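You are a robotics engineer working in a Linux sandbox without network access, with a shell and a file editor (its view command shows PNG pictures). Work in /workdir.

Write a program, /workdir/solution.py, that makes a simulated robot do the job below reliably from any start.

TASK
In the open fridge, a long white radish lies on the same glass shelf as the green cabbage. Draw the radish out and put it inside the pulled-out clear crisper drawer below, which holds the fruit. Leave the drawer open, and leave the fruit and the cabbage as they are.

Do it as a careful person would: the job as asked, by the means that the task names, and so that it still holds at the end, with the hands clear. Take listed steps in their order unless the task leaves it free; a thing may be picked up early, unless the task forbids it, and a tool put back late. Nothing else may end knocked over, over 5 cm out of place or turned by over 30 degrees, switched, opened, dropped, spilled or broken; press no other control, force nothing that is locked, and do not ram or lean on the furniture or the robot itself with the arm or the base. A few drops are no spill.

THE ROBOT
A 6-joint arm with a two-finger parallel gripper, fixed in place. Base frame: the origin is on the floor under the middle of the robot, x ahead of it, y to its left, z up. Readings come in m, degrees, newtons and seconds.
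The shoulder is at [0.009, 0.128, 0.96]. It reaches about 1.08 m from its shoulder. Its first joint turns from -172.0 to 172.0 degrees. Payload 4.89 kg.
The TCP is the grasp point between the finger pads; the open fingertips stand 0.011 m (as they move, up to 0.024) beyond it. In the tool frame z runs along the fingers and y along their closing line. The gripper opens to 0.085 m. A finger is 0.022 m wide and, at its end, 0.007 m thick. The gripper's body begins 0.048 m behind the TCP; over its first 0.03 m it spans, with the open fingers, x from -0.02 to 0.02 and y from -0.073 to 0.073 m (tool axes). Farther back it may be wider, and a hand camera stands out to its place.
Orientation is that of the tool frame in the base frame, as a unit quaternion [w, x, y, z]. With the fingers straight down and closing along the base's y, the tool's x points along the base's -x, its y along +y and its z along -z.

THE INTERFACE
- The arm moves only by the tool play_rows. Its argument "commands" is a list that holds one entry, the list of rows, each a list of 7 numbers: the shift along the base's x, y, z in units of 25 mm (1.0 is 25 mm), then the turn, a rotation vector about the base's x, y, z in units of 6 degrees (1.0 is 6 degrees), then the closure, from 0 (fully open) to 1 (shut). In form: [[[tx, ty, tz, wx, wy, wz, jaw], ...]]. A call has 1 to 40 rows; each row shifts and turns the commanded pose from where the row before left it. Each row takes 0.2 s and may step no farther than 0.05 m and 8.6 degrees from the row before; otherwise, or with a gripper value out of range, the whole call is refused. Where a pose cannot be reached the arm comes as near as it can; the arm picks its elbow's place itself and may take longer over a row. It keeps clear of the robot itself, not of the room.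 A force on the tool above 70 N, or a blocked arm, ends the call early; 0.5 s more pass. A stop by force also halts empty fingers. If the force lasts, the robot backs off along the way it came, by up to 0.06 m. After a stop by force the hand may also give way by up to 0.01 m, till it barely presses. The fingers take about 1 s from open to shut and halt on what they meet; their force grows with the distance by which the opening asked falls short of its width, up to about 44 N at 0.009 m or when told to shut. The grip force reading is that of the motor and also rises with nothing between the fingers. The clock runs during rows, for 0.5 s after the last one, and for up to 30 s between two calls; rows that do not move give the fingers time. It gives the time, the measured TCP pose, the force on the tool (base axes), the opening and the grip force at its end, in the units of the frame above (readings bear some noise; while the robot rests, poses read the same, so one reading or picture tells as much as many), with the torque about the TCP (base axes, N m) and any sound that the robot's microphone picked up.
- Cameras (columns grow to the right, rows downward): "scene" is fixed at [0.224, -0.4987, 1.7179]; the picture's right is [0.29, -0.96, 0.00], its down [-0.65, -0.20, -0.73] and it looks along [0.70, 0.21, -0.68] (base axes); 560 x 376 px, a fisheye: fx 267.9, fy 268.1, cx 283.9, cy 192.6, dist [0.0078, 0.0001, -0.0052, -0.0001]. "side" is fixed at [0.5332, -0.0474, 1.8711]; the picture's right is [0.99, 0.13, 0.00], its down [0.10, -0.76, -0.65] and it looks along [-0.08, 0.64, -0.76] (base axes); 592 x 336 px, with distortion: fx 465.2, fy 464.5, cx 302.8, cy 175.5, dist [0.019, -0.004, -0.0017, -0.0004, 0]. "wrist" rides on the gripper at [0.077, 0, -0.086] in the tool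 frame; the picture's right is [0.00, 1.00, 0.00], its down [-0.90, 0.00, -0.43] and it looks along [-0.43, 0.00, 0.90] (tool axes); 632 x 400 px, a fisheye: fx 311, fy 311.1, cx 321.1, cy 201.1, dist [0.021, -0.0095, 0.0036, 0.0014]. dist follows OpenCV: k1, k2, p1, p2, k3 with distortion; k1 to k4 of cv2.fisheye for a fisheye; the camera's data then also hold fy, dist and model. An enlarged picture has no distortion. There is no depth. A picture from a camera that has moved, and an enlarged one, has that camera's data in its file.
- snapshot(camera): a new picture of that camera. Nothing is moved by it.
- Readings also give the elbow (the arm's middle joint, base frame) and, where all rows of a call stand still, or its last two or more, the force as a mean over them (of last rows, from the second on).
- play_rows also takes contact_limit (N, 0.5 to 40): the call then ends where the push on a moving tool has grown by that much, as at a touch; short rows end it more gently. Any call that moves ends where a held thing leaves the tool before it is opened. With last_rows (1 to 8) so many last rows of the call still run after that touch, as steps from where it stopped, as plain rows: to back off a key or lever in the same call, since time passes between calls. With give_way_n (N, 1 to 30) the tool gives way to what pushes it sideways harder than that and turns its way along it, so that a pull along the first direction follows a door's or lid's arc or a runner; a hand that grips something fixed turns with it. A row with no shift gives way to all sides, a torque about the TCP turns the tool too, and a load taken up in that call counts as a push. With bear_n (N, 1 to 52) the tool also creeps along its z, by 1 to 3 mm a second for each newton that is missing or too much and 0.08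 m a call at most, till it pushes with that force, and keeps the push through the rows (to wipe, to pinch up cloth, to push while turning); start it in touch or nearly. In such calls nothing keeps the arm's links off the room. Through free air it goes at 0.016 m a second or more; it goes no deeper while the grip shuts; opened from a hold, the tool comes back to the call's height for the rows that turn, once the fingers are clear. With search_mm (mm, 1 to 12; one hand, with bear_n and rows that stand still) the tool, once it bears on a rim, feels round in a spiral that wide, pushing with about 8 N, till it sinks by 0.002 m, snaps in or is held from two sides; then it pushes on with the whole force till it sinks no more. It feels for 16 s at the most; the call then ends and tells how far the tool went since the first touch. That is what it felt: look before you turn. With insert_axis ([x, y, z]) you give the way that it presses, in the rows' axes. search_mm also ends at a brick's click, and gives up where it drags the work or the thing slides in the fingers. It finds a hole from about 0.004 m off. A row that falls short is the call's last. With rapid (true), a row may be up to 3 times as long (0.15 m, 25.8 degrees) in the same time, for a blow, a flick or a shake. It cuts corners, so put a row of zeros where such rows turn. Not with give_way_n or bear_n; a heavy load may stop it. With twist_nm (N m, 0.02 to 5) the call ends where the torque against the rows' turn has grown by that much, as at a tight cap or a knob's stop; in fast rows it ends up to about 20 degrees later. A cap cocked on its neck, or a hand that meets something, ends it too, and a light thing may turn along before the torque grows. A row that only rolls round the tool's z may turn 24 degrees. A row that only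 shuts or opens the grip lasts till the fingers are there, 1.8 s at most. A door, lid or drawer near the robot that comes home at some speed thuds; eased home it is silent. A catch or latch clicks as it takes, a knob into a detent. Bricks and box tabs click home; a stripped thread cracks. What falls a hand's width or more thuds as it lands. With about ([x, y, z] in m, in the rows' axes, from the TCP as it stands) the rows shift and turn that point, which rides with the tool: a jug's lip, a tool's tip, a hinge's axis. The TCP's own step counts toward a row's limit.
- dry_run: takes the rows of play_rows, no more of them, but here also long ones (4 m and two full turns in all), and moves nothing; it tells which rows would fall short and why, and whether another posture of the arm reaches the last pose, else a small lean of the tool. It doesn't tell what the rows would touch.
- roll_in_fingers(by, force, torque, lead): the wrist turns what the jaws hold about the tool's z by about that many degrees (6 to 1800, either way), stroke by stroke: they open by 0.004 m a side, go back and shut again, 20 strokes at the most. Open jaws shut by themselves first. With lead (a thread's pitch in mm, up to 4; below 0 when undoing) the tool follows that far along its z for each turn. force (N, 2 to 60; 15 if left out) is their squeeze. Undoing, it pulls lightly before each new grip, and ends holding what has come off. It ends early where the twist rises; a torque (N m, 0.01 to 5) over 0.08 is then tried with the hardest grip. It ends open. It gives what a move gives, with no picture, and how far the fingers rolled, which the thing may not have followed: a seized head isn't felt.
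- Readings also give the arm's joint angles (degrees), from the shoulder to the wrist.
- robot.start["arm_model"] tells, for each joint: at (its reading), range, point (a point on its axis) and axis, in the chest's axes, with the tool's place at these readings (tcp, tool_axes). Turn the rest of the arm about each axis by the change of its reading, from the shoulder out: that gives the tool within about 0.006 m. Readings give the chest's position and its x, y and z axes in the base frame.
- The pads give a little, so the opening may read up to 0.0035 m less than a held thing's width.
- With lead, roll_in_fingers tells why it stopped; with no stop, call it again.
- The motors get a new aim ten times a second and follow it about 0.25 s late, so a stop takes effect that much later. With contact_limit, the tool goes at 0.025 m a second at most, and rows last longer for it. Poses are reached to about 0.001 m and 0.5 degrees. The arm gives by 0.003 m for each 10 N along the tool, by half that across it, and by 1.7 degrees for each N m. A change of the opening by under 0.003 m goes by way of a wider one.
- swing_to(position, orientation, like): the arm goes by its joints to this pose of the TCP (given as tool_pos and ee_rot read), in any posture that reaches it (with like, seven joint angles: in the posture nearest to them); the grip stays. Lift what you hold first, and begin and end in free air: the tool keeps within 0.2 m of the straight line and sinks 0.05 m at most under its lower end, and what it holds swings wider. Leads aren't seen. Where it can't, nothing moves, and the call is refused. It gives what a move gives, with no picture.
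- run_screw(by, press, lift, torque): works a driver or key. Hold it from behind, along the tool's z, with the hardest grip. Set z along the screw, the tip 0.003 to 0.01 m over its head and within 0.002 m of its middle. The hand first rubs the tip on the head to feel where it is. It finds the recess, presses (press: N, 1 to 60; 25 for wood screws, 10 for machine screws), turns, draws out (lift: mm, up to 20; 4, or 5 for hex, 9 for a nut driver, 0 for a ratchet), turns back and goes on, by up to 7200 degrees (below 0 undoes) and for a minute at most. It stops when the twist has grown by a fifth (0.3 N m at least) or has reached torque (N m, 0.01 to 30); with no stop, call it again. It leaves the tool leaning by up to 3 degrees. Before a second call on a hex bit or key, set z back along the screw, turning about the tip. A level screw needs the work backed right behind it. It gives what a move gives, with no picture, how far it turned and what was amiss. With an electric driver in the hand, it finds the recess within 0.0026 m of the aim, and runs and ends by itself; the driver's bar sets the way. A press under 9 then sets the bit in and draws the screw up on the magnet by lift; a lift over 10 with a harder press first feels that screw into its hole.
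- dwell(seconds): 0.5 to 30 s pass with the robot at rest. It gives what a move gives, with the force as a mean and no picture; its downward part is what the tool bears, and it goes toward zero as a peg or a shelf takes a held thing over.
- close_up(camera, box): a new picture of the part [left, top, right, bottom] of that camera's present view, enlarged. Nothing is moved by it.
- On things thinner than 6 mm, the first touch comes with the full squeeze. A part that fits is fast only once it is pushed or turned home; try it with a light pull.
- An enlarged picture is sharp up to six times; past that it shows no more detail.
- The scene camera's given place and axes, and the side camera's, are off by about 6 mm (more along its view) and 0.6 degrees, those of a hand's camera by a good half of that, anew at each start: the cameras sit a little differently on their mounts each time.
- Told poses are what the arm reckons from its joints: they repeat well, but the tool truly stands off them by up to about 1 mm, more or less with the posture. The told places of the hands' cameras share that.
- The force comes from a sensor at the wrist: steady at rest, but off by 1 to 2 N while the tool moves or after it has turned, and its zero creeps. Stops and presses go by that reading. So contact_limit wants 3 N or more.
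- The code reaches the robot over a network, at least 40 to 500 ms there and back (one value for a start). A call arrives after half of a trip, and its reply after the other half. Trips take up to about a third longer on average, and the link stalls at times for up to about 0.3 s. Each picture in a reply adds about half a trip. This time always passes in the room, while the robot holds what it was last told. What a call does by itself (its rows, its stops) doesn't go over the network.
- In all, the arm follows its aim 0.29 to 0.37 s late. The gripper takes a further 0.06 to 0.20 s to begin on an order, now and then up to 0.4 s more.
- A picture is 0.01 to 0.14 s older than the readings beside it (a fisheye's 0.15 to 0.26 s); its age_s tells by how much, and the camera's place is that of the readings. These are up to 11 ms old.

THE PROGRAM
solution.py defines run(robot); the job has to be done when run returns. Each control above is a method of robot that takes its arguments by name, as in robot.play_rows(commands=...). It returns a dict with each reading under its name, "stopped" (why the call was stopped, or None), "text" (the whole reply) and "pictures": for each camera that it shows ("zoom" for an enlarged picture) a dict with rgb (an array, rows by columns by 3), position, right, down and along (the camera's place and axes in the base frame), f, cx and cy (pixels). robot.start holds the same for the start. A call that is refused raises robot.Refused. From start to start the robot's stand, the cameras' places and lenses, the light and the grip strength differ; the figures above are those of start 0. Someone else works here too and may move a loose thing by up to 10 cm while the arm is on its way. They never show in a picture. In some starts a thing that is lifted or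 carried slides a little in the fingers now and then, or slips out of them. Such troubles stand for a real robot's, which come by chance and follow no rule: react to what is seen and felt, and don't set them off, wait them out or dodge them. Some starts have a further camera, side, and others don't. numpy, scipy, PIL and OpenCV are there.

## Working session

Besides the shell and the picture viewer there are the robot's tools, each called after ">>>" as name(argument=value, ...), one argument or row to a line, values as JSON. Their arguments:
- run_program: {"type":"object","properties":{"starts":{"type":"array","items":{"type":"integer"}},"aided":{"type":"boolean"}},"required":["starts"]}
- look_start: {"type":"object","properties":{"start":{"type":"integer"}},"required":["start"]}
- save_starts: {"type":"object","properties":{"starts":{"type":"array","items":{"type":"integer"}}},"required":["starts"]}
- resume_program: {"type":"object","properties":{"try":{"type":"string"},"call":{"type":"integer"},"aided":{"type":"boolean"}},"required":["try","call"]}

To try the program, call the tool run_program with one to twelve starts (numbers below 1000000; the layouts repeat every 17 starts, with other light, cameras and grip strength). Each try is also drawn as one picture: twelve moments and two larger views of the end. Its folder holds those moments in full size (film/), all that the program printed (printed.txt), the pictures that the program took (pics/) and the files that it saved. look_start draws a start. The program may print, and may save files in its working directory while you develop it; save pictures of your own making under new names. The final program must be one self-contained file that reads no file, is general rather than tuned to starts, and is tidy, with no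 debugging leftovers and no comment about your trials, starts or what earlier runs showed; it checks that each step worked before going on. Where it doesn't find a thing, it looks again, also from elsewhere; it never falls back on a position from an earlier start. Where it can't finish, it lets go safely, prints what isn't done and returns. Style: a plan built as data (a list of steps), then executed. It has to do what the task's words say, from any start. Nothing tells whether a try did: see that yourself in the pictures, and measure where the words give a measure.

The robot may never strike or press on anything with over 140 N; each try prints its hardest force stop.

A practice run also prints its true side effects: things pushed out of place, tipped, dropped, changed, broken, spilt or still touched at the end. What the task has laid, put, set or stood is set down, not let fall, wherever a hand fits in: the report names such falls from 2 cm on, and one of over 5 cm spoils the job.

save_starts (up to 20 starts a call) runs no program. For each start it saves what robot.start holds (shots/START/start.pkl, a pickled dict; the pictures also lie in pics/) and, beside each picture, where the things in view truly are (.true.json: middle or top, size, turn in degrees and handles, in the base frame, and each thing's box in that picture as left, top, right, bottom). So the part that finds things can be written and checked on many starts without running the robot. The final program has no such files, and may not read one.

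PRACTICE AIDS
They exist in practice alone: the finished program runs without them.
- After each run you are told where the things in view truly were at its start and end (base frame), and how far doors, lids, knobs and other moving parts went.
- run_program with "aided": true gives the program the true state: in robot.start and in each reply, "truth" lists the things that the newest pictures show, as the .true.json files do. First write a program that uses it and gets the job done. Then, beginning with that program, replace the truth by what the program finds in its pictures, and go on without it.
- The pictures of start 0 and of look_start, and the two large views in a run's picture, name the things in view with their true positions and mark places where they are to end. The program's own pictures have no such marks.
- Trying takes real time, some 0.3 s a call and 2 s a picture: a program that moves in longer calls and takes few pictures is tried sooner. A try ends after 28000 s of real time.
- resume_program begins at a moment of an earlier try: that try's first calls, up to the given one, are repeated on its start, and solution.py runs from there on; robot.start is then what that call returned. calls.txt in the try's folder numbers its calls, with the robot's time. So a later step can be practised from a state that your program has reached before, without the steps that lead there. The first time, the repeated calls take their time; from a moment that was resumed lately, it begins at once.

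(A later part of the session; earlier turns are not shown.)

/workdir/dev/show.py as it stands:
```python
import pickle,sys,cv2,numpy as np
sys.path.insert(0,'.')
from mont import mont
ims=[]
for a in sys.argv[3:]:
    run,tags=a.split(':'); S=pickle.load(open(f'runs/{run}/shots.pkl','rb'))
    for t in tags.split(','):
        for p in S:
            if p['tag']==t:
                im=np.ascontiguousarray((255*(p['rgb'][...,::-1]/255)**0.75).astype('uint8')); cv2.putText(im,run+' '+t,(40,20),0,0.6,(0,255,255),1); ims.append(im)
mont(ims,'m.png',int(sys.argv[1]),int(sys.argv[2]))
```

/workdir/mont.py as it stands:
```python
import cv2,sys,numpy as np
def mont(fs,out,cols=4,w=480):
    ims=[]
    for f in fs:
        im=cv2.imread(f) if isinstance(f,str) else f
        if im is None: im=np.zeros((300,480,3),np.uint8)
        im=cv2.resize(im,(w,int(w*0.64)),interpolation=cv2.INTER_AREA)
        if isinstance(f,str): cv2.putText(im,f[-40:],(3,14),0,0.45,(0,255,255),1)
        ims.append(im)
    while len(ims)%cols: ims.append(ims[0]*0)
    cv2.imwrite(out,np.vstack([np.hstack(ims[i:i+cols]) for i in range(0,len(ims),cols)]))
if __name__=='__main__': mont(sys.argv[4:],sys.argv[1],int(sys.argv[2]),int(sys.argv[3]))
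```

>>> run_program(
  starts=[0,1,2,3,4,7,8,9,10,11,12,13],
  aided=true,
)

```text
start 0: the program ran to its end; ended at 51 s after 29 calls; force stops 0; side effects: none; picture: runs/009_start0/film.png
truly, at the start (base frame, m): white radish middle [0.726, 0.581, 1.198], turned -138.0 degrees; crisper top [0.567, 0.497, 0.989], turned -45.0 degrees; lower right door bin middle [0.574, 0.042, 1.302], turned 72.0 degrees; upper right door bin middle [0.574, 0.042, 1.507], turned 72.0 degrees; upper left door bin middle [0.089, 0.534, 1.432], turned -173.0 degrees; right fridge door middle [0.656, 0.045, 1.337], turned to 117.0 degrees (shut 0.0, open 125.0); orange middle [0.488, 0.412, 1.026], turned 27.0 degrees; apple middle [0.436, 0.459, 1.021], turned -25.0 degrees; orange middle [0.537, 0.358, 1.024], turned 95.0 degrees; left fridge door middle [0.107, 0.613, 1.336], turned to 128.0 degrees (shut 0.0, open 130.0); crisper drawer middle [0.525, 0.455, 1.049], slid to 0.25 (shut 0.0, open 0.25); orange middle [0.363, 0.531, 1.023], turned -45.0 degrees; orange middle [0.595, 0.313, 1.023], turned 165.0 degrees; sealing strip middle [-0.033, 0.537, 1.318], turned to 90.0 degrees (shut 0.0, open 90.0)
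truly, at the end (base frame, m): white radish middle [0.585, 0.493, 1.026], turned 135.0 degrees; crisper top [0.567, 0.497, 0.989], turned -45.0 degrees; crisper drawer middle [0.525, 0.455, 1.049], slid to 0.25 (shut 0.0, open 0.25); cabbage middle [0.825, 0.516, 1.245], turned -45.0 degrees; glass shelf middle [0.746, 0.676, 1.367], turned -45.0 degrees; orange middle [0.488, 0.412, 1.026], turned 27.0 degrees; apple middle [0.436, 0.459, 1.021], turned -25.0 degrees; orange middle [0.537, 0.358, 1.024], turned 95.0 degrees; leaf scrap middle [0.578, 0.452, 0.982], turned -45.0 degrees; orange middle [0.595, 0.313, 1.023], turned 165.0 degrees; glass shelf middle [0.756, 0.686, 1.159], turned -45.0 degrees; leaf scrap middle [0.482, 0.537, 0.982], turned -45.0 degrees; leaf scrap middle [0.641, 0.453, 0.982], turned -45.0 degrees; glass shelf middle [0.747, 0.677, 1.495], turned -45.0 degrees; orange middle [0.363, 0.531, 1.023], turned -45.0 degrees; thermostat dial middle [0.702, 0.628, 1.63], turned to -22.5 degrees (shut -112.0, open 112.0)
truly, parts that move: right fridge door turns from 0 (shut) to 125 (open) degrees: 117 at the start, 117 to 117 on the way, 117 at the end; left fridge door turns from 0 (shut) to 130 (open) degrees: 128 at the start, 128 to 128 on the way, 128 at the end; crisper drawer slides from 0 (shut) to 250 (open) mm: 250 at the start, 250 to 250 on the way, 250 at the end; sealing strip turns from 0 (shut) to 90 (open) degrees: 90 at the start, 90 to 90 on the way, 90 at the end; thermostat dial turns from -112 (shut) to 112 (open) degrees: -22.5 at the start, -22.5 to -22.5 on the way, -22.5 at the end; upper freezer drawer slides from 0 (shut) to 360 (open) mm: 0 at the start, 0 to 0 on the way, 0 at the end

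start 1: the program ran to its end; ended at 60 s after 29 calls; force stops 0; side effects: none; picture: runs/009_start1/film.png
truly, at the start (base frame, m): white radish middle [0.691, 0.546, 1.198], turned -138.0 degrees; crisper top [0.532, 0.461, 0.989], turned -45.0 degrees; upper right door bin middle [0.539, 0.007, 1.507], turned 72.0 degrees; lower right door bin middle [0.539, 0.007, 1.302], turned 72.0 degrees; right fridge door middle [0.621, 0.009, 1.337], turned to 117.0 degrees (shut 0.0, open 125.0); upper left door bin middle [0.054, 0.498, 1.432], turned -173.0 degrees; orange middle [0.502, 0.323, 1.024], turned 95.0 degrees; orange middle [0.453, 0.376, 1.026], turned 27.0 degrees; crisper drawer middle [0.49, 0.419, 1.049], slid to 0.25 (shut 0.0, open 0.25); apple middle [0.4, 0.424, 1.021], turned -25.0 degrees; orange middle [0.559, 0.277, 1.023], turned 165.0 degrees
truly, at the end (base frame, m): white radish middle [0.547, 0.46, 1.026], turned 135.0 degrees; crisper top [0.532, 0.461, 0.989], turned -45.0 degrees; crisper drawer middle [0.49, 0.419, 1.049], slid to 0.25 (shut 0.0, open 0.25); glass shelf middle [0.711, 0.64, 1.367], turned -45.0 degrees; cabbage middle [0.79, 0.48, 1.245], turned -45.0 degrees; orange middle [0.453, 0.376, 1.026], turned 27.0 degrees; apple middle [0.401, 0.424, 1.021], turned -25.0 degrees; orange middle [0.502, 0.323, 1.024], turned 95.0 degrees; leaf scrap middle [0.542, 0.416, 0.982], turned -45.0 degrees; orange middle [0.559, 0.277, 1.023], turned 165.0 degrees; glass shelf middle [0.721, 0.65, 1.159], turned -45.0 degrees; leaf scrap middle [0.605, 0.418, 0.982], turned -45.0 degrees; orange middle [0.328, 0.495, 1.023], turned -45.0 degrees; pale leaf strip middle [0.569, 0.307, 0.93],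 turned -45.0 degrees; lower right door bin middle [0.539, 0.007, 1.302], turned 72.0 degrees; right fridge door middle [0.621, 0.009, 1.337], turned to 117.0 degrees (shut 0.0, open 125.0)
truly, parts that move: right fridge door turns from 0 (shut) to 125 (open) degrees: 117 at the start, 117 to 117 on the way, 117 at the end; crisper drawer slides from 0 (shut) to 250 (open) mm: 250 at the start, 250 to 250 on the way, 250 at the end; left fridge door turns from 0 (shut) to 130 (open) degrees: 128 at the start, 128 to 128 on the way, 128 at the end; sealing strip turns from 0 (shut) to 90 (open) degrees: 90 at the start, 90 to 90 on the way, 90 at the end; upper freezer drawer slides from 0 (shut) to 360 (open) mm: 0 at the start, 0 to 0 on the way, 0 at the end

start 2: the program ran to its end; ended at 38 s after 26 calls; force stops 0; side effects: none; picture: runs/009_start2/film.png
truly, at the start (base frame, m): white radish middle [0.585, 0.581, 1.198], turned -138.0 degrees; crisper top [0.425, 0.497, 0.989], turned -45.0 degrees; upper left door bin middle [-0.052, 0.533, 1.432], turned -173.0 degrees; orange middle [0.347, 0.412, 1.026], turned 27.0 degrees; apple middle [0.294, 0.459, 1.021], turned -25.0 degrees; crisper drawer middle [0.384, 0.455, 1.049], slid to 0.25 (shut 0.0, open 0.25); lower right door bin middle [0.433, 0.042, 1.302], turned 72.0 degrees; orange middle [0.395, 0.358, 1.024], turned 95.0 degrees; left fridge door middle [-0.034, 0.613, 1.336], turned to 128.0 degrees (shut 0.0, open 130.0); orange middle [0.221, 0.531, 1.023], turned -45.0 degrees; upper right door bin middle [0.433, 0.042, 1.507], turned 72.0 degrees; orange middle [0.453, 0.313, 1.023], turned 165.0 degrees; right fridge door middle [0.515, 0.045,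 1.337], turned to 117.0 degrees (shut 0.0, open 125.0); sealing strip middle [-0.175, 0.537, 1.318], turned to 90.0 degrees (shut 0.0, open 90.0); leaf scrap middle [0.436, 0.452, 0.982], turned -45.0 degrees; lower left door bin middle [-0.052, 0.533, 1.077], turned -173.0 degrees
truly, at the end (base frame, m): white radish middle [0.502, 0.443, 1.025], turned 135.0 degrees; crisper top [0.427, 0.498, 0.989], turned -45.0 degrees; crisper drawer middle [0.385, 0.456, 1.049], slid to 0.2478 (shut 0.0, open 0.25); cabbage middle [0.684, 0.516, 1.245], turned -45.0 degrees; glass shelf middle [0.605, 0.676, 1.367], turned -45.0 degrees; orange middle [0.348, 0.413, 1.026], turned 27.0 degrees; apple middle [0.296, 0.461, 1.021], turned -25.0 degrees; orange middle [0.397, 0.36, 1.024], turned 95.0 degrees; leaf scrap middle [0.436, 0.452, 0.982], turned -45.0 degrees; orange middle [0.455, 0.314, 1.023], turned 165.0 degrees; glass shelf middle [0.615, 0.686, 1.159], turned -45.0 degrees; glass shelf middle [0.605, 0.677, 1.495], turned -45.0 degrees; orange middle [0.223, 0.532, 1.023], turned -45.0 degrees; lower right door bin middle [0.433, 0.042, 1.302], turned 72.0 degrees; right fridge door middle [0.515, 0.045, 1.337], turned to 117.0 degrees (shut 0.0, open 125.0)
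truly, parts that move: crisper drawer slides from 0 (shut) to 250 (open) mm: 250 at the start, 247.8 to 250 on the way, 247.8 at the end; left fridge door turns from 0 (shut) to 130 (open) degrees: 128 at the start, 128 to 128 on the way, 128 at the end; right fridge door turns from 0 (shut) to 125 (open) degrees: 117 at the start, 117 to 117 on the way, 117 at the end; sealing strip turns from 0 (shut) to 90 (open) degrees: 90 at the start, 90 to 90 on the way, 90 at the end

start 3: the program ran to its end; ended at 45 s after 29 calls; force stops 0; side effects: none; picture: runs/009_start3/film.png
truly, at the start (base frame, m): white radish middle [0.62, 0.546, 1.198], turned -138.0 degrees; crisper top [0.461, 0.461, 0.989], turned -45.0 degrees; upper left door bin middle [-0.017, 0.498, 1.432], turned -173.0 degrees; left fridge door middle [0.001, 0.578, 1.336], turned to 128.0 degrees (shut 0.0, open 130.0); sealing strip middle [-0.139, 0.502, 1.318], turned to 90.0 degrees (shut 0.0, open 90.0); orange middle [0.257, 0.496, 1.023], turned -45.0 degrees; apple middle [0.33, 0.424, 1.021], turned -25.0 degrees; orange middle [0.382, 0.376, 1.026], turned 27.0 degrees; lower left door bin middle [-0.017, 0.498, 1.077], turned -173.0 degrees; crisper drawer middle [0.419, 0.419, 1.049], slid to 0.25 (shut 0.0, open 0.25); orange middle [0.431, 0.323, 1.024], turned 95.0 degrees
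truly, at the end (base frame, m): white radish middle [0.477, 0.46, 1.026], turned 135.0 degrees; crisper top [0.461, 0.461, 0.989], turned -45.0 degrees; crisper drawer middle [0.419, 0.42, 1.049], slid to 0.25 (shut 0.0, open 0.25); glass shelf middle [0.64, 0.641, 1.367], turned -45.0 degrees; cabbage middle [0.719, 0.48, 1.245], turned -45.0 degrees; orange middle [0.382, 0.376, 1.026], turned 27.0 degrees; apple middle [0.33, 0.424, 1.021], turned -25.0 degrees; orange middle [0.431, 0.323, 1.024], turned 95.0 degrees; leaf scrap middle [0.471, 0.416, 0.982], turned -45.0 degrees; orange middle [0.489, 0.277, 1.023], turned 165.0 degrees; glass shelf middle [0.65, 0.65, 1.159], turned -45.0 degrees; leaf crumb middle [0.487, 0.5, 0.982], turned -45.0 degrees; leaf scrap middle [0.535, 0.418, 0.982], turned -45.0 degrees; glass shelf middle [0.641, 0.641, 1.495], turned -45.0 degrees; orange middle [0.257, 0.496, 1.023], turned -45.0 degrees; thermostat dial middle [0.596, 0.592, 1.63], turned to -22.5 degrees (shut -112.0, open 112.0)
truly, parts that move: left fridge door turns from 0 (shut) to 130 (open) degrees: 128 at the start, 128 to 128 on the way, 128 at the end; sealing strip turns from 0 (shut) to 90 (open) degrees: 90 at the start, 90 to 90 on the way, 90 at the end; crisper drawer slides from 0 (shut) to 250 (open) mm: 250 at the start, 250 to 250 on the way, 250 at the end; right fridge door turns from 0 (shut) to 125 (open) degrees: 117 at the start, 117 to 117 on the way, 117 at the end; upper freezer drawer slides from 0 (shut) to 360 (open) mm: 0 at the start, 0 to 0 on the way, 0 at the end; thermostat dial turns from -112 (shut) to 112 (open) degrees: -22.5 at the start, -22.5 to -22.5 on the way, -22.5 at the end

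start 4: the program ran to its end; ended at 52 s after 29 calls; force stops 0; side effects: none; picture: runs/009_start4/film.png
truly, at the start (base frame, m): white radish middle [0.656, 0.581, 1.198], turned -138.0 degrees; crisper top [0.496, 0.497, 0.989], turned -45.0 degrees; upper left door bin middle [0.018, 0.534, 1.432], turned -173.0 degrees; left fridge door middle [0.036, 0.613, 1.336], turned to 128.0 degrees (shut 0.0, open 130.0); sealing strip middle [-0.104, 0.537, 1.318], turned to 90.0 degrees (shut 0.0, open 90.0); lower left door bin middle [0.018, 0.534, 1.077], turned -173.0 degrees; orange middle [0.292, 0.531, 1.023], turned -45.0 degrees; apple middle [0.365, 0.459, 1.021], turned -25.0 degrees; orange middle [0.417, 0.412, 1.026], turned 27.0 degrees; crisper drawer middle [0.455, 0.455, 1.049], slid to 0.25 (shut 0.0, open 0.25); orange middle [0.466, 0.358, 1.024], turned 95.0 degrees
truly, at the end (base frame, m): white radish middle [0.515, 0.495, 1.026], turned 137.0 degrees; crisper top [0.496, 0.497, 0.989], turned -45.0 degrees; crisper drawer middle [0.455, 0.455, 1.049], slid to 0.25 (shut 0.0, open 0.25); glass shelf middle [0.675, 0.676, 1.367], turned -45.0 degrees; cabbage middle [0.754, 0.516, 1.245], turned -45.0 degrees; orange middle [0.417, 0.412, 1.026], turned 27.0 degrees; apple middle [0.365, 0.459, 1.021], turned -25.0 degrees; orange middle [0.466, 0.358, 1.024], turned 95.0 degrees; leaf scrap middle [0.507, 0.452, 0.982], turned -45.0 degrees; orange middle [0.524, 0.313, 1.023], turned 165.0 degrees; glass shelf middle [0.685, 0.686, 1.159], turned -45.0 degrees; leaf crumb middle [0.522, 0.535, 0.982], turned -45.0 degrees; glass shelf middle [0.676, 0.677, 1.495], turned -45.0 degrees; leaf scrap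 middle [0.57, 0.453, 0.982], turned -45.0 degrees; orange middle [0.292, 0.531, 1.023], turned -45.0 degrees; thermostat dial middle [0.632, 0.628, 1.63], turned to -22.5 degrees (shut -112.0, open 112.0)
truly, parts that move: left fridge door turns from 0 (shut) to 130 (open) degrees: 128 at the start, 128 to 128 on the way, 128 at the end; sealing strip turns from 0 (shut) to 90 (open) degrees: 90 at the start, 90 to 90 on the way, 90 at the end; crisper drawer slides from 0 (shut) to 250 (open) mm: 250 at the start, 250 to 250 on the way, 250 at the end; right fridge door turns from 0 (shut) to 125 (open) degrees: 117 at the start, 117 to 117 on the way, 117 at the end; upper freezer drawer slides from 0 (shut) to 360 (open) mm: 0 at the start, 0 to 0 on the way, 0 at the end; thermostat dial turns from -112 (shut) to 112 (open) degrees: -22.5 at the start, -22.5 to -22.5 on the way, -22.5 at the end

start 7: the program ran to its end; ended at 50 s after 29 calls; force stops 0; side effects: none; picture: runs/009_start7/film.png
truly, at the start (base frame, m): white radish middle [0.691, 0.546, 1.198], turned -138.0 degrees; crisper top [0.532, 0.461, 0.989], turned -45.0 degrees; upper left door bin middle [0.054, 0.498, 1.432], turned -173.0 degrees; left fridge door middle [0.072, 0.578, 1.336], turned to 128.0 degrees (shut 0.0, open 130.0); sealing strip middle [-0.069, 0.502, 1.318], turned to 90.0 degrees (shut 0.0, open 90.0); lower left door bin middle [0.054, 0.498, 1.077], turned -173.0 degrees
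truly, at the end (base frame, m): white radish middle [0.549, 0.457, 1.026], turned 136.0 degrees; crisper top [0.532, 0.461, 0.989], turned -45.0 degrees; crisper drawer middle [0.49, 0.42, 1.049], slid to 0.25 (shut 0.0, open 0.25); cabbage middle [0.79, 0.48, 1.245], turned -45.0 degrees; glass shelf middle [0.711, 0.641, 1.367], turned -45.0 degrees; orange middle [0.453, 0.376, 1.026], turned 27.0 degrees; apple middle [0.4, 0.424, 1.021], turned -25.0 degrees; orange middle [0.502, 0.323, 1.024], turned 95.0 degrees; leaf scrap middle [0.542, 0.416, 0.982], turned -45.0 degrees; orange middle [0.559, 0.277, 1.023], turned 165.0 degrees; glass shelf middle [0.721, 0.65, 1.159], turned -45.0 degrees; glass shelf middle [0.711, 0.641, 1.495], turned -45.0 degrees; leaf scrap middle [0.605, 0.418, 0.982], turned -45.0 degrees; orange middle [0.327, 0.496, 1.023], turned -45.0 degrees; thermostat dial middle [0.667, 0.592, 1.63], turned to -22.5 degrees (shut -112.0, open 112.0); pale leaf strip middle [0.569, 0.307, 0.93], turned -45.0 degrees
truly, parts that move: left fridge door turns from 0 (shut) to 130 (open) degrees: 128 at the start, 128 to 128 on the way, 128 at the end; sealing strip turns from 0 (shut) to 90 (open) degrees: 90 at the start, 90 to 90 on the way, 90 at the end; crisper drawer slides from 0 (shut) to 250 (open) mm: 250 at the start, 250 to 250 on the way, 250 at the end; right fridge door turns from 0 (shut) to 125 (open) degrees: 117 at the start, 117 to 117 on the way, 117 at the end; thermostat dial turns from -112 (shut) to 112 (open) degrees: -22.5 at the start, -22.5 to -22.5 on the way, -22.5 at the end; upper freezer drawer slides from 0 (shut) to 360 (open) mm: 0 at the start, 0 to 0 on the way, 0 at the end

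start 8: the program ran to its end; ended at 52 s after 29 calls; force stops 0; side effects: none; picture: runs/009_start8/film.png
truly, at the start (base frame, m): white radish middle [0.585, 0.581, 1.198], turned -138.0 degrees; crisper top [0.425, 0.497, 0.989], turned -45.0 degrees; upper left door bin middle [-0.052, 0.533, 1.432], turned -173.0 degrees; left fridge door middle [-0.034, 0.613, 1.336], turned to 128.0 degrees (shut 0.0, open 130.0); sealing strip middle [-0.175, 0.537, 1.318], turned to 90.0 degrees (shut 0.0, open 90.0); lower left door bin middle [-0.052, 0.533, 1.077], turned -173.0 degrees; orange middle [0.221, 0.531, 1.023], turned -45.0 degrees; apple middle [0.294, 0.459, 1.021], turned -25.0 degrees; orange middle [0.347, 0.412, 1.026], turned 27.0 degrees; crisper drawer middle [0.384, 0.455, 1.049], slid to 0.25 (shut 0.0, open 0.25); orange middle [0.395, 0.358, 1.024], turned 95.0 degrees
truly, at the end (base frame, m): white radish middle [0.441, 0.494, 1.026], turned 135.0 degrees; crisper top [0.425, 0.497, 0.989], turned -45.0 degrees; crisper drawer middle [0.384, 0.455, 1.049], slid to 0.25 (shut 0.0, open 0.25); cabbage middle [0.684, 0.516, 1.245], turned -45.0 degrees; glass shelf middle [0.605, 0.676, 1.367], turned -45.0 degrees; orange middle [0.347, 0.412, 1.026], turned 27.0 degrees; apple middle [0.294, 0.459, 1.021], turned -25.0 degrees; orange middle [0.395, 0.358, 1.024], turned 95.0 degrees; leaf scrap middle [0.436, 0.452, 0.982], turned -45.0 degrees; orange middle [0.453, 0.313, 1.023], turned 165.0 degrees; glass shelf middle [0.615, 0.686, 1.159], turned -45.0 degrees; leaf scrap middle [0.499, 0.453, 0.982], turned -45.0 degrees; orange middle [0.221, 0.531, 1.023], turned -45.0 degrees; glass shelf middle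 [0.605, 0.677, 1.495], turned -45.0 degrees; pale leaf strip middle [0.463, 0.342, 0.93], turned -45.0 degrees; lower right door bin middle [0.433, 0.042, 1.302], turned 72.0 degrees
truly, parts that move: left fridge door turns from 0 (shut) to 130 (open) degrees: 128 at the start, 128 to 128 on the way, 128 at the end; sealing strip turns from 0 (shut) to 90 (open) degrees: 90 at the start, 90 to 90 on the way, 90 at the end; crisper drawer slides from 0 (shut) to 250 (open) mm: 250 at the start, 250 to 250 on the way, 250 at the end; right fridge door turns from 0 (shut) to 125 (open) degrees: 117 at the start, 117 to 117 on the way, 117 at the end; upper freezer drawer slides from 0 (shut) to 360 (open) mm: 0 at the start, 0 to 0 on the way, 0 at the end

start 9: the program ran to its end; ended at 46 s after 29 calls; force stops 0; side effects: none; picture: runs/009_start9/film.png
truly, at the start (base frame, m): white radish middle [0.62, 0.546, 1.198], turned -138.0 degrees; crisper top [0.461, 0.461, 0.989], turned -45.0 degrees; orange middle [0.431, 0.323, 1.024], turned 95.0 degrees; lower right door bin middle [0.468, 0.007, 1.302], turned 72.0 degrees; orange middle [0.489, 0.277, 1.023], turned 165.0 degrees; orange middle [0.382, 0.376, 1.026], turned 27.0 degrees; crisper drawer middle [0.419, 0.419, 1.049], slid to 0.25 (shut 0.0, open 0.25); right fridge door middle [0.55, 0.009, 1.337], turned to 117.0 degrees (shut 0.0, open 125.0); apple middle [0.33, 0.424, 1.021], turned -25.0 degrees; upper right door bin middle [0.468, 0.007, 1.507], turned 72.0 degrees; leaf scrap middle [0.535, 0.418, 0.982], turned -45.0 degrees; orange middle [0.257, 0.495, 1.023], turned -45.0 degrees; leaf crumb middle [0.487, 0.499, 0.982], turned -45.0 degrees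; cabbage middle [0.719, 0.48, 1.245], turned -45.0 degrees
truly, at the end (base frame, m): white radish middle [0.477, 0.459, 1.026], turned 136.0 degrees; crisper top [0.461, 0.461, 0.989], turned -45.0 degrees; crisper drawer middle [0.419, 0.419, 1.049], slid to 0.25 (shut 0.0, open 0.25); cabbage middle [0.719, 0.48, 1.245], turned -45.0 degrees; glass shelf middle [0.64, 0.64, 1.367], turned -45.0 degrees; orange middle [0.382, 0.376, 1.026], turned 27.0 degrees; apple middle [0.33, 0.424, 1.021], turned -25.0 degrees; orange middle [0.431, 0.323, 1.024], turned 95.0 degrees; leaf scrap middle [0.472, 0.416, 0.982], turned -45.0 degrees; orange middle [0.489, 0.277, 1.023], turned 165.0 degrees; glass shelf middle [0.65, 0.65, 1.159], turned -45.0 degrees; leaf scrap middle [0.535, 0.418, 0.982], turned -45.0 degrees; orange middle [0.257, 0.495, 1.023], turned -45.0 degrees; glass shelf middle [0.641, 0.641, 1.495], turned -45.0 degrees; thermostat dial middle [0.596, 0.592, 1.63], turned to -22.5 degrees (shut -112.0, open 112.0); pale leaf strip middle [0.498, 0.307, 0.93], turned -45.0 degrees
truly, parts that move: crisper drawer slides from 0 (shut) to 250 (open) mm: 250 at the start, 250 to 250 on the way, 250 at the end; right fridge door turns from 0 (shut) to 125 (open) degrees: 117 at the start, 117 to 117 on the way, 117 at the end; left fridge door turns from 0 (shut) to 130 (open) degrees: 128 at the start, 128 to 128 on the way, 128 at the end; thermostat dial turns from -112 (shut) to 112 (open) degrees: -22.5 at the start, -22.5 to -22.5 on the way, -22.5 at the end; upper freezer drawer slides from 0 (shut) to 360 (open) mm: 0 at the start, 0 to 0 on the way, 0 at the end

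start 10: the program ran to its end; ended at 47 s after 29 calls; force stops 0; side effects: none; picture: runs/009_start10/film.png
truly, at the start (base frame, m): white radish middle [0.656, 0.581, 1.198], turned -138.0 degrees; crisper top [0.496, 0.497, 0.989], turned -45.0 degrees; lower right door bin middle [0.503, 0.042, 1.302], turned 72.0 degrees; upper right door bin middle [0.503, 0.042, 1.507], turned 72.0 degrees; right fridge door middle [0.585, 0.045, 1.337], turned to 117.0 degrees (shut 0.0, open 125.0); orange middle [0.524, 0.313, 1.023], turned 165.0 degrees; orange middle [0.466, 0.358, 1.024], turned 95.0 degrees; orange middle [0.417, 0.412, 1.026], turned 27.0 degrees; crisper drawer middle [0.455, 0.455, 1.049], slid to 0.25 (shut 0.0, open 0.25)
truly, at the end (base frame, m): white radish middle [0.512, 0.496, 1.026], turned 136.0 degrees; crisper top [0.496, 0.497, 0.989], turned -45.0 degrees; crisper drawer middle [0.455, 0.455, 1.049], slid to 0.25 (shut 0.0, open 0.25); cabbage middle [0.754, 0.516, 1.245], turned -45.0 degrees; glass shelf middle [0.675, 0.676, 1.367], turned -45.0 degrees; orange middle [0.417, 0.412, 1.026], turned 27.0 degrees; apple middle [0.365, 0.459, 1.021], turned -25.0 degrees; orange middle [0.466, 0.358, 1.024], turned 95.0 degrees; leaf scrap middle [0.507, 0.452, 0.982], turned -45.0 degrees; orange middle [0.524, 0.313, 1.023], turned 165.0 degrees; glass shelf middle [0.685, 0.686, 1.159], turned -45.0 degrees; leaf scrap middle [0.57, 0.453, 0.982], turned -45.0 degrees; glass shelf middle [0.676, 0.677, 1.495], turned -45.0 degrees; orange middle [0.292, 0.531, 1.023], turned -45.0 degrees; pale leaf strip middle [0.533, 0.342, 0.93], turned -45.0 degrees; lower right door bin middle [0.503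, 0.042, 1.302], turned 72.0 degrees
truly, parts that move: right fridge door turns from 0 (shut) to 125 (open) degrees: 117 at the start, 117 to 117 on the way, 117 at the end; crisper drawer slides from 0 (shut) to 250 (open) mm: 250 at the start, 250 to 250 on the way, 250 at the end; left fridge door turns from 0 (shut) to 130 (open) degrees: 128 at the start, 128 to 128 on the way, 128 at the end; upper freezer drawer slides from 0 (shut) to 360 (open) mm: 0 at the start, 0 to 0 on the way, 0 at the end

start 11: the program ran to its end; ended at 54 s after 29 calls; force stops 0; side effects: none; picture: runs/009_start11/film.png
truly, at the start (base frame, m): white radish middle [0.55, 0.546, 1.198], turned -138.0 degrees; crisper top [0.39, 0.461, 0.989], turned -45.0 degrees; crisper drawer middle [0.349, 0.419, 1.049], slid to 0.25 (shut 0.0, open 0.25); orange middle [0.311, 0.376, 1.026], turned 27.0 degrees; apple middle [0.259, 0.424, 1.021], turned -25.0 degrees; orange middle [0.36, 0.323, 1.024], turned 95.0 degrees; orange middle [0.186, 0.495, 1.023], turned -45.0 degrees; orange middle [0.418, 0.277, 1.023], turned 165.0 degrees; leaf scrap middle [0.306, 0.502, 0.982], turned -45.0 degrees; leaf crumb middle [0.417, 0.499, 0.982], turned -45.0 degrees; leaf scrap middle [0.464, 0.418, 0.982], turned -45.0 degrees; cabbage middle [0.648, 0.48, 1.245], turned -45.0 degrees; lower right door bin middle [0.397, 0.007, 1.302], turned 72.0 degrees; glass shelf middle [0.579, 0.65, 1.159], turned -45.0 degrees; glass shelf middle [0.57, 0.64, 1.367], turned -45.0 degrees; left fridge door middle [-0.069, 0.578, 1.336], turned to 128.0 degrees (shut 0.0, open 130.0)
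truly, at the end (base frame, m): white radish middle [0.406, 0.459, 1.026], turned 136.0 degrees; crisper top [0.39, 0.461, 0.989], turned -45.0 degrees; crisper drawer middle [0.349, 0.419, 1.049], slid to 0.25 (shut 0.0, open 0.25); glass shelf middle [0.57, 0.64, 1.367], turned -45.0 degrees; cabbage middle [0.648, 0.48, 1.245], turned -45.0 degrees; orange middle [0.311, 0.376, 1.026], turned 27.0 degrees; apple middle [0.259, 0.424, 1.021], turned -25.0 degrees; orange middle [0.36, 0.323, 1.024], turned 95.0 degrees; leaf scrap middle [0.401, 0.416, 0.982], turned -45.0 degrees; orange middle [0.418, 0.277, 1.023], turned 165.0 degrees; glass shelf middle [0.579, 0.65, 1.159], turned -45.0 degrees; leaf scrap middle [0.306, 0.502, 0.982], turned -45.0 degrees; glass shelf middle [0.57, 0.641, 1.495], turned -45.0 degrees; orange middle [0.186, 0.495, 1.023], turned -45.0 degrees; thermostat dial middle [0.526, 0.592, 1.63], turned to -22.5 degrees (shut -112.0, open 112.0); pale leaf strip middle [0.427, 0.307, 0.93], turned -45.0 degrees
truly, parts that move: crisper drawer slides from 0 (shut) to 250 (open) mm: 250 at the start, 250 to 250 on the way, 250 at the end; left fridge door turns from 0 (shut) to 130 (open) degrees: 128 at the start, 128 to 128 on the way, 128 at the end; thermostat dial turns from -112 (shut) to 112 (open) degrees: -22.5 at the start, -22.5 to -22.5 on the way, -22.5 at the end; right fridge door turns from 0 (shut) to 125 (open) degrees: 117 at the start, 117 to 117 on the way, 117 at the end; upper freezer drawer slides from 0 (shut) to 360 (open) mm: 0 at the start, 0 to 0 on the way, 0 at the end

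start 12: the program ran to its end; ended at 51 s after 29 calls; force stops 0; side effects: none; picture: runs/009_start12/film.png
truly, at the start (base frame, m): white radish middle [0.585, 0.581, 1.198], turned -138.0 degrees; crisper top [0.425, 0.497, 0.989], turned -45.0 degrees; upper left door bin middle [-0.052, 0.533, 1.432], turned -173.0 degrees; left fridge door middle [-0.034, 0.613, 1.336], turned to 128.0 degrees (shut 0.0, open 130.0); sealing strip middle [-0.175, 0.537, 1.318], turned to 90.0 degrees (shut 0.0, open 90.0); apple middle [0.294, 0.459, 1.021], turned -25.0 degrees; orange middle [0.221, 0.531, 1.023], turned -45.0 degrees; orange middle [0.347, 0.412, 1.026], turned 27.0 degrees; crisper drawer middle [0.384, 0.455, 1.049], slid to 0.25 (shut 0.0, open 0.25); lower left door bin middle [-0.052, 0.533, 1.077], turned -173.0 degrees; orange middle [0.395, 0.358, 1.024], turned 95.0 degrees; lower right door bin middle [0.433, 0.042, 1.302], turned 72.0 degrees; upper right door bin middle [0.433, 0.042, 1.507], turned 72.0 degrees
truly, at the end (base frame, m): white radish middle [0.44, 0.496, 1.026], turned 136.0 degrees; crisper top [0.425, 0.497, 0.989], turned -45.0 degrees; crisper drawer middle [0.384, 0.455, 1.049], slid to 0.25 (shut 0.0, open 0.25); cabbage middle [0.684, 0.516, 1.245], turned -45.0 degrees; glass shelf middle [0.605, 0.676, 1.367], turned -45.0 degrees; orange middle [0.347, 0.412, 1.026], turned 27.0 degrees; apple middle [0.294, 0.459, 1.021], turned -25.0 degrees; orange middle [0.395, 0.358, 1.024], turned 95.0 degrees; leaf scrap middle [0.436, 0.452, 0.982], turned -45.0 degrees; orange middle [0.453, 0.313, 1.023], turned 165.0 degrees; glass shelf middle [0.615, 0.686, 1.159], turned -45.0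 degrees; leaf scrap middle [0.341, 0.537, 0.982], turned -45.0 degrees; leaf scrap middle [0.499, 0.453, 0.982], turned -45.0 degrees; glass shelf middle [0.605, 0.677, 1.495], turned -45.0 degrees; orange middle [0.221, 0.531, 1.023], turned -45.0 degrees; thermostat dial middle [0.561, 0.628, 1.63], turned to -22.5 degrees (shut -112.0, open 112.0)
truly, parts that move: left fridge door turns from 0 (shut) to 130 (open) degrees: 128 at the start, 128 to 128 on the way, 128 at the end; sealing strip turns from 0 (shut) to 90 (open) degrees: 90 at the start, 90 to 90 on the way, 90 at the end; crisper drawer slides from 0 (shut) to 250 (open) mm: 250 at the start, 250 to 250 on the way, 250 at the end; right fridge door turns from 0 (shut) to 125 (open) degrees: 117 at the start, 117 to 117 on the way, 117 at the end; upper freezer drawer slides from 0 (shut) to 360 (open) mm: 0 at the start, 0 to 0 on the way, 0 at the end; thermostat dial turns from -112 (shut) to 112 (open) degrees: -22.5 at the start, -22.5 to -22.5 on the way, -22.5 at the end

start 13: the program ran to its end; ended at 48 s after 29 calls; force stops 0; side effects: none; picture: runs/009_start13/film.png
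truly, at the start (base frame, m): white radish middle [0.62, 0.546, 1.198], turned -138.0 degrees; crisper top [0.461, 0.461, 0.989], turned -45.0 degrees; upper left door bin middle [-0.017, 0.498, 1.432], turned -173.0 degrees; left fridge door middle [0.001, 0.578, 1.336], turned to 128.0 degrees (shut 0.0, open 130.0); sealing strip middle [-0.139, 0.502, 1.318], turned to 90.0 degrees (shut 0.0, open 90.0); lower left door bin middle [-0.017, 0.498, 1.077], turned -173.0 degrees; orange middle [0.257, 0.496, 1.023], turned -45.0 degrees; apple middle [0.33, 0.424, 1.021], turned -25.0 degrees; orange middle [0.382, 0.376, 1.026], turned 27.0 degrees; crisper drawer middle [0.419, 0.419, 1.049], slid to 0.25 (shut 0.0, open 0.25); orange middle [0.431, 0.323, 1.024], turned 95.0 degrees
truly, at the end (base frame, m): white radish middle [0.477, 0.46, 1.026], turned 136.0 degrees; crisper top [0.461, 0.461, 0.989], turned -45.0 degrees; crisper drawer middle [0.419, 0.42, 1.049], slid to 0.2499 (shut 0.0, open 0.25); cabbage middle [0.719, 0.48, 1.245], turned -45.0 degrees; glass shelf middle [0.64, 0.641, 1.367], turned -45.0 degrees; orange middle [0.382, 0.376, 1.026], turned 27.0 degrees; apple middle [0.33, 0.424, 1.021], turned -25.0 degrees; orange middle [0.431, 0.323, 1.024], turned 95.0 degrees; leaf scrap middle [0.471, 0.416, 0.982], turned -45.0 degrees; orange middle [0.489, 0.277, 1.023], turned 165.0 degrees; glass shelf middle [0.65, 0.65, 1.159], turned -45.0 degrees; leaf crumb middle [0.487, 0.5, 0.982], turned -45.0 degrees; glass shelf middle [0.641, 0.641, 1.495], turned -45.0 degrees; leaf scrap middle [0.535, 0.418, 0.982], turned -45.0 degrees; orange middle [0.257, 0.496, 1.023], turned -45.0 degrees; pale leaf strip middle [0.498, 0.307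, 0.93], turned -45.0 degrees
truly, parts that move: left fridge door turns from 0 (shut) to 130 (open) degrees: 128 at the start, 128 to 128 on the way, 128 at the end; sealing strip turns from 0 (shut) to 90 (open) degrees: 90 at the start, 90 to 90 on the way, 90 at the end; crisper drawer slides from 0 (shut) to 250 (open) mm: 250 at the start, 249.9 to 250 on the way, 249.9 at the end; right fridge door turns from 0 (shut) to 125 (open) degrees: 117 at the start, 117 to 117 on the way, 117 at the end; upper freezer drawer slides from 0 (shut) to 360 (open) mm: 0 at the start, 0 to 0 on the way, 0 at the end
```

```bash
cd /workdir; for s in 0 1 2 3 4 7 8 9 10 11 12 13; do echo "== $s"; grep -A1 -E '^(turn|touch)' runs/009_start$s/log.txt | grep -v '^--' | cut -c1-110 | sed 's/p \[[^]]*\(  *[0-9.]*\) *\]/\1/; s/  */ /g; s/white radish//' | tr '\n' '|'; echo; done; tail -12 runs/009_start2/log.txt; tail -5 runs/009_start3/log.txt; python3 dev/show.py 3 500 009_start2:turned,check 009_start4:turned
```

```text
== 0
turn t 34.7 1.215 F [-0.9 -1.2 -6.8] Mt [-0.13 0.24 0.01] w 0.0719 42.6 |  [0.016 0.195 1.217] 135.0 0|touch t 40.8 1.025 F [-0.7 -0.3 -5.6] Mt [-0.15 0.05 -0.05] w 0.0719 42.4 stopped in row 12: |  [0.016 0.196 1.026] 135.0 0|
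== 1
turn t 41.4 1.216 F [-0. -2.5 -7.2] Mt [-0.38 0.29 -0.02] w 0.0728 39.2 |  [0.011 0.196 1.217] 135.0 1|touch t 48.7 1.025 F [-0.8 -0.1 -5.8] Mt [-0.03 0.04 -0. ] w 0.0728 38.9 stopped in row 12: |  [0.011 0.196 1.026] 135.0 1|
== 2
turn t 29.8 1.215 F [-0.4 4. -2.5] Mt [ 0.08 -0.04 0.11] w 0.07 41.4 |  [0.01 0.199 1.122] 135.0 81|
== 3
turn t 30.4 1.215 F [ 1.7 -1. -7.9] Mt [-0.17 0.39 -0.08] w 0.0723 21.2 |  [0.012 0.196 1.217] 136.0 2|touch t 36.5 1.024 F [-0.4 -0.1 -5.7] Mt [-0.03 0.08 -0.01] w 0.0723 21.2 stopped in row 12: |  [0.011 0.196 1.026] 135.0 1|
== 4
turn t 36.2 1.216 F [-0.2 -0.1 -9.9] Mt [-0.08 -0.16 -0.01] w 0.0721 38.3 ['stops so far: 1']|  [0.015 0.196 1.212] 137.0 3|touch t 42.3 F [-0.1 0.1 -5.3] Mt [0.03 0.11 0.01] w 0.0721 38.3 stopped in row 11: |  [0.015 0.196 1.026] 137.0 2|
== 7
turn t 34.3 1.218 F [-2.2 3.5 -7.5] Mt [ 0.64 -0.05 0.03] w 0.0722 39.6 ['hardest press of |  [0.014 0.195 1.218] 136.0 0|touch t 41.0 1.026 F [ 0.3 1.4 -5.3] Mt [-0.01 0.06 0. ] w 0.0722 39.6 stopped in row 11: |  [0.015 0.196 1.026] 136.0 0|
== 8
turn t 35.4 1.215 F [ 1.3 -0.4 -9.7] Mt [-0.02 0.34 0.12] w 0.0724 42.8 |  [0.014 0.195 1.217] 135.0 0|touch t 41.8 1.025 F [-0.4 0.4 -4.6] Mt [-0.06 0.08 -0.04] w 0.0724 43.1 stopped in row 1|  [0.013 0.195 1.026] 135.0 1|
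== 9
turn t 30.6 1.215 F [-2.1 -0.4 -3.9] Mt [0. 0.27 0.03] w 0.072 29.0 ['hardest press of base|  [0.014 0.195 1.217] 136.0 0|touch t 36.6 1.024 F [-0.4 -0.1 -5.2] Mt [-0.06 0.18 -0.02] w 0.072 29.3 stopped in row 12: t|  [0.013 0.196 1.026] 136.0 0|
== 10
turn t 31.7 1.216 F [-1.1 -7.7 -8.8] Mt [-1.09 0.04 0. ] w 0.0719 33.6 |  [0.012 0.196 1.219] 136.0 0|touch t 37.8 1.023 F [-0.8 -0.5 -5.4] Mt [-0.05 0.04 0.02] w 0.0719 32.9 stopped in row 1|  [0.012 0.197 1.026] 136.0 1|
== 11
turn t 37.3 1.215 F [ 2.3 2.9 -7.8] Mt [0.54 0.47 0.03] w 0.0725 26.3 ['stops so far: 1']|  [0.013 0.195 1.216] 136.0 1|touch t 44.1 1.026 F [-0.6 0.4 -6.6] Mt [ 0. 0.05 -0.01] w 0.0725 25.8 stopped in row 12: |  [0.013 0.196 1.026] 136.0 1|
== 12
turn t 34.8 1.216 F [-0.1 1.9 -9.3] Mt [ 0.27 -0.05 -0.16] w 0.0724 29.6 |  [0.012 0.196 1.218] 136.0 1|touch t 41.4 1.024 F [ 0.3 0.3 -7.1] Mt [-0.02 0.06 -0. ] w 0.0721 29.5 stopped in row 1|  [0.011 0.196 1.026] 136.0 0|
== 13
turn t 32.1 1.215 F [ 5.8 2.1 -4.2] Mt [ 0.25 1.15 -0. ] w 0.0721 35.2 |  [0.013 0.196 1.217] 136.0 0|touch t 38.3 1.024 F [ 0.7 -0.3 -5.1] Mt [-0.02 0.01 0. ] w 0.0721 35.3 stopped in row 1|  [0.012 0.196 1.026] 136.0 0|
       white radish [0.008 0.321 1.198] -139.0 1
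grip t 18.7 p [0.    0.255 1.2  ] F [-0.1  0.8  0.1] Mt [ 0.02  0.13 -0.01] w 0.0853 0.1  
slide t 21.7 p [0.004 0.309 1.194] F [ 0.2 -0.9  0. ] Mt [-0.02 -0.12 -0.01] w 0.0853 0.1  
grip t 23.7 p [0.005 0.309 1.195] F [ 1.  -0.1  3.3] Mt [ 0.03  0.09 -0.05] w 0.0724 41.2  
lift t 25.3 p [0.003 0.298 1.204] F [-0.  -0.3 -8.1] Mt [-0.02  0.09 -0.01] w 0.0724 40.7  
       white radish [0.006 0.311 1.207] -139.0 1
turn t 29.8 p [-0.     0.198  1.215] F [-0.4  4.  -2.5] Mt [ 0.08 -0.04  0.11] w 0.07 41.4  
       white radish [0.01  0.199 1.122] 135.0 81
down t 31.5 p [0.001 0.198 1.168] F [-0.1  3.5 -3.1] Mt [ 0.36 -0.2  -0.  ] w 0.0252 1.6 stopped in row 5: the held thing left the tool; the commande 
       white radish [0.093 0.201 1.025] 135.0 43
       apple [-0.066  0.068  1.021] -25.0 8
grip t 33.5 p [0.001 0.198 1.168] F [-0.4  2.6 -2.5] Mt [ 0.27 -0.19 -0.01] w 0.0853 0.1  
       white radish [0.012 0.196 1.217] 136.0 2
       white radish [0.012 0.196 1.062] 135.0 1
touch t 36.5 p [0.    0.199 1.024] F [-0.4 -0.1 -5.7] Mt [-0.03  0.08 -0.01] w 0.0723 21.2 stopped in row 12: the force on the tool changed by as much  
       white radish [0.011 0.196 1.026] 135.0 1
grip t 37.9 p [0.    0.198 1.024] F [-0.8  0.4 -0.1] Mt [ 0.05 -0.1  -0.  ] w 0.0851 0.1  
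```

View /workdir/m.png

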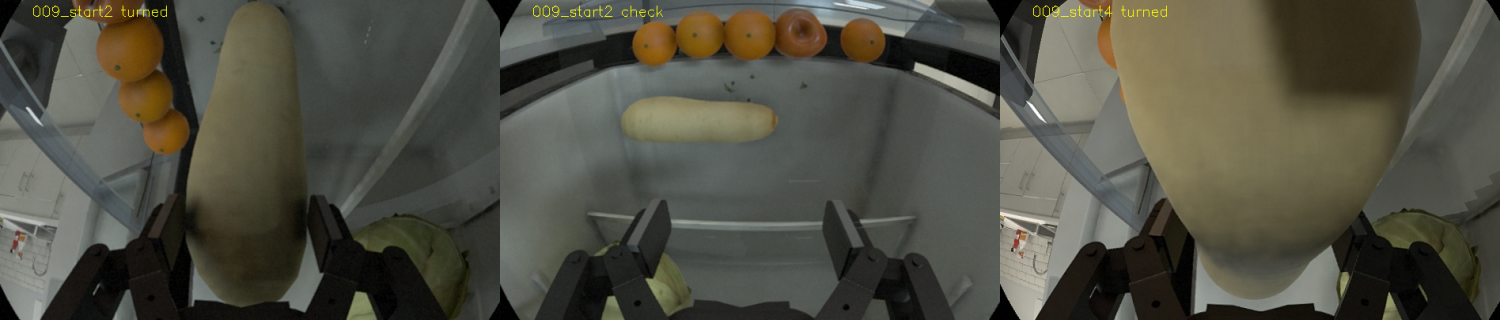

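```bash
cd /workdir; for s in 4 11 7 9; do echo "== $s"; grep -m1 -B1 -A1 -E 'stops so|hardest' runs/009_start$s/log.txt | cut -c1-330; done; for s in 0 1 2 3 4 7 8 9 10 11 12 13; do grep -E '^(slide)' runs/009_start$s/log.txt | cut -c1-130; done
```

```text
== 4
look2 t 7.9 p [0.041 0.165 1.35 ] F [-0.1  0.4  1.3] Mt [-0.13  0.14  0.07] w 0.0853 0.0 stopped in row 5: the arm was blocked (hand on something out ['the wrist leant on something, up to 168 N', 'stops so far: 1']
in t 16.2 p [0.046 0.292 1.197] F [-0.3 -0.1  0. ] Mt [ 0.06 -0.02  0.02] w 0.0853 0.0  ['stops so far: 1']
== 11
look2 t 7.6 p [0.04  0.163 1.349] F [-0.9 -1.5 -0.4] Mt [ 0.09 -0.25 -0.06] w 0.0852 0.2 stopped in row 5: the arm was blocked (hand on something out ['the wrist leant on something, up to 37 N', 'stops so far: 1']
in t 16.7 p [0.045 0.292 1.197] F [ 0.5 -0.2  0.2] Mt [-0.07  0.01  0.01] w 0.0852 0.0  ['stops so far: 1']
== 7
look2 t 7.3 p [0.04  0.169 1.36 ] F [ 0.6 -1.4 -0.1] Mt [-0.11 -0.25 -0.06] w 0.085 0.0 stopped in row 5: the arm was blocked; the commanded pose is ['the wrist leant on something, up to 162 N', 'hardest press of base, trunk or arm so far: 32 N', 'stops so far: 1']
in t 16.4 p [0.045 0.292 1.197] F [-0.5  0.4  0.1] Mt [ 0.06  0.06 -0.01] w 0.085 0.0  ['hardest press of base, trunk or arm so far: 32 N', 'stops so far: 1']
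== 9
look2 t 6.5 p [0.036 0.162 1.35 ] F [ 1.7  1.3 -0.9] Mt [-0.21  0.11 -0.03] w 0.0851 0.1 stopped in row 5: the arm was blocked (hand on something out ['the wrist leant on something, up to 86 N', 'hardest press of base, trunk or arm so far: 31 N', 'stops so far: 1']
in t 14.1 p [0.044 0.292 1.197] F [ 0.1  0.2 -0.2] Mt [-0.01  0.01 -0.01] w 0.0851 0.0  ['hardest press of base, trunk or arm so far: 31 N', 'stops so far: 1']
slide t 25.1 p [0.004 0.308 1.196] F [-0.8 -0.4  0.4] Mt [ 0.1  -0.01  0.01] w 0.0853 0.0  
slide t 31.2 p [0.003 0.308 1.195] F [-0.6 -0.3  0.7] Mt [ 0.09  0.01 -0.02] w 0.0851 0.1  
slide t 21.7 p [0.004 0.309 1.194] F [ 0.2 -0.9  0. ] Mt [-0.02 -0.12 -0.01] w 0.0853 0.1  
slide t 22.4 p [0.004 0.308 1.194] F [-0.3 -0.1  1.6] Mt [ 0.04  0.09 -0.01] w 0.0851 0.0  
slide t 27.2 p [0.003 0.309 1.196] F [-0.4 -0.8  0.1] Mt [ 0.05 -0.08  0.02] w 0.0853 0.1  ['stops so far: 1']
slide t 26.1 p [0.003 0.308 1.196] F [-0.4 -0.9 -0.1] Mt [ 0.04 -0.12 -0.01] w 0.085 0.1  ['hardest press of base, trunk or arm so
slide t 26.4 p [0.004 0.308 1.196] F [0.6 0.1 0.5] Mt [-0.08  0.07  0.  ] w 0.0852 0.1  
slide t 22.7 p [0.004 0.309 1.194] F [-0.8 -0.4  0.1] Mt [ 0.12 -0.06 -0.  ] w 0.0851 0.2  ['hardest press of base, trunk or arm s
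slide t 23.2 p [0.004 0.309 1.193] F [-0.3 -1.   0.6] Mt [ 0.02 -0.12 -0.03] w 0.0851 0.2  
slide t 28.1 p [0.003 0.309 1.196] F [-0.  -0.3  0. ] Mt [ 0.02 -0.06 -0.02] w 0.0852 0.0  ['stops so far: 1']
slide t 25.8 p [0.004 0.308 1.194] F [-0.3  0.7  0.3] Mt [ 0.02  0.09 -0.02] w 0.0853 0.2  
slide t 23.4 p [0.004 0.309 1.194] F [-0.1 -0.3  0. ] Mt [ 0.04 -0.01 -0.  ] w 0.0853 0.1  
```

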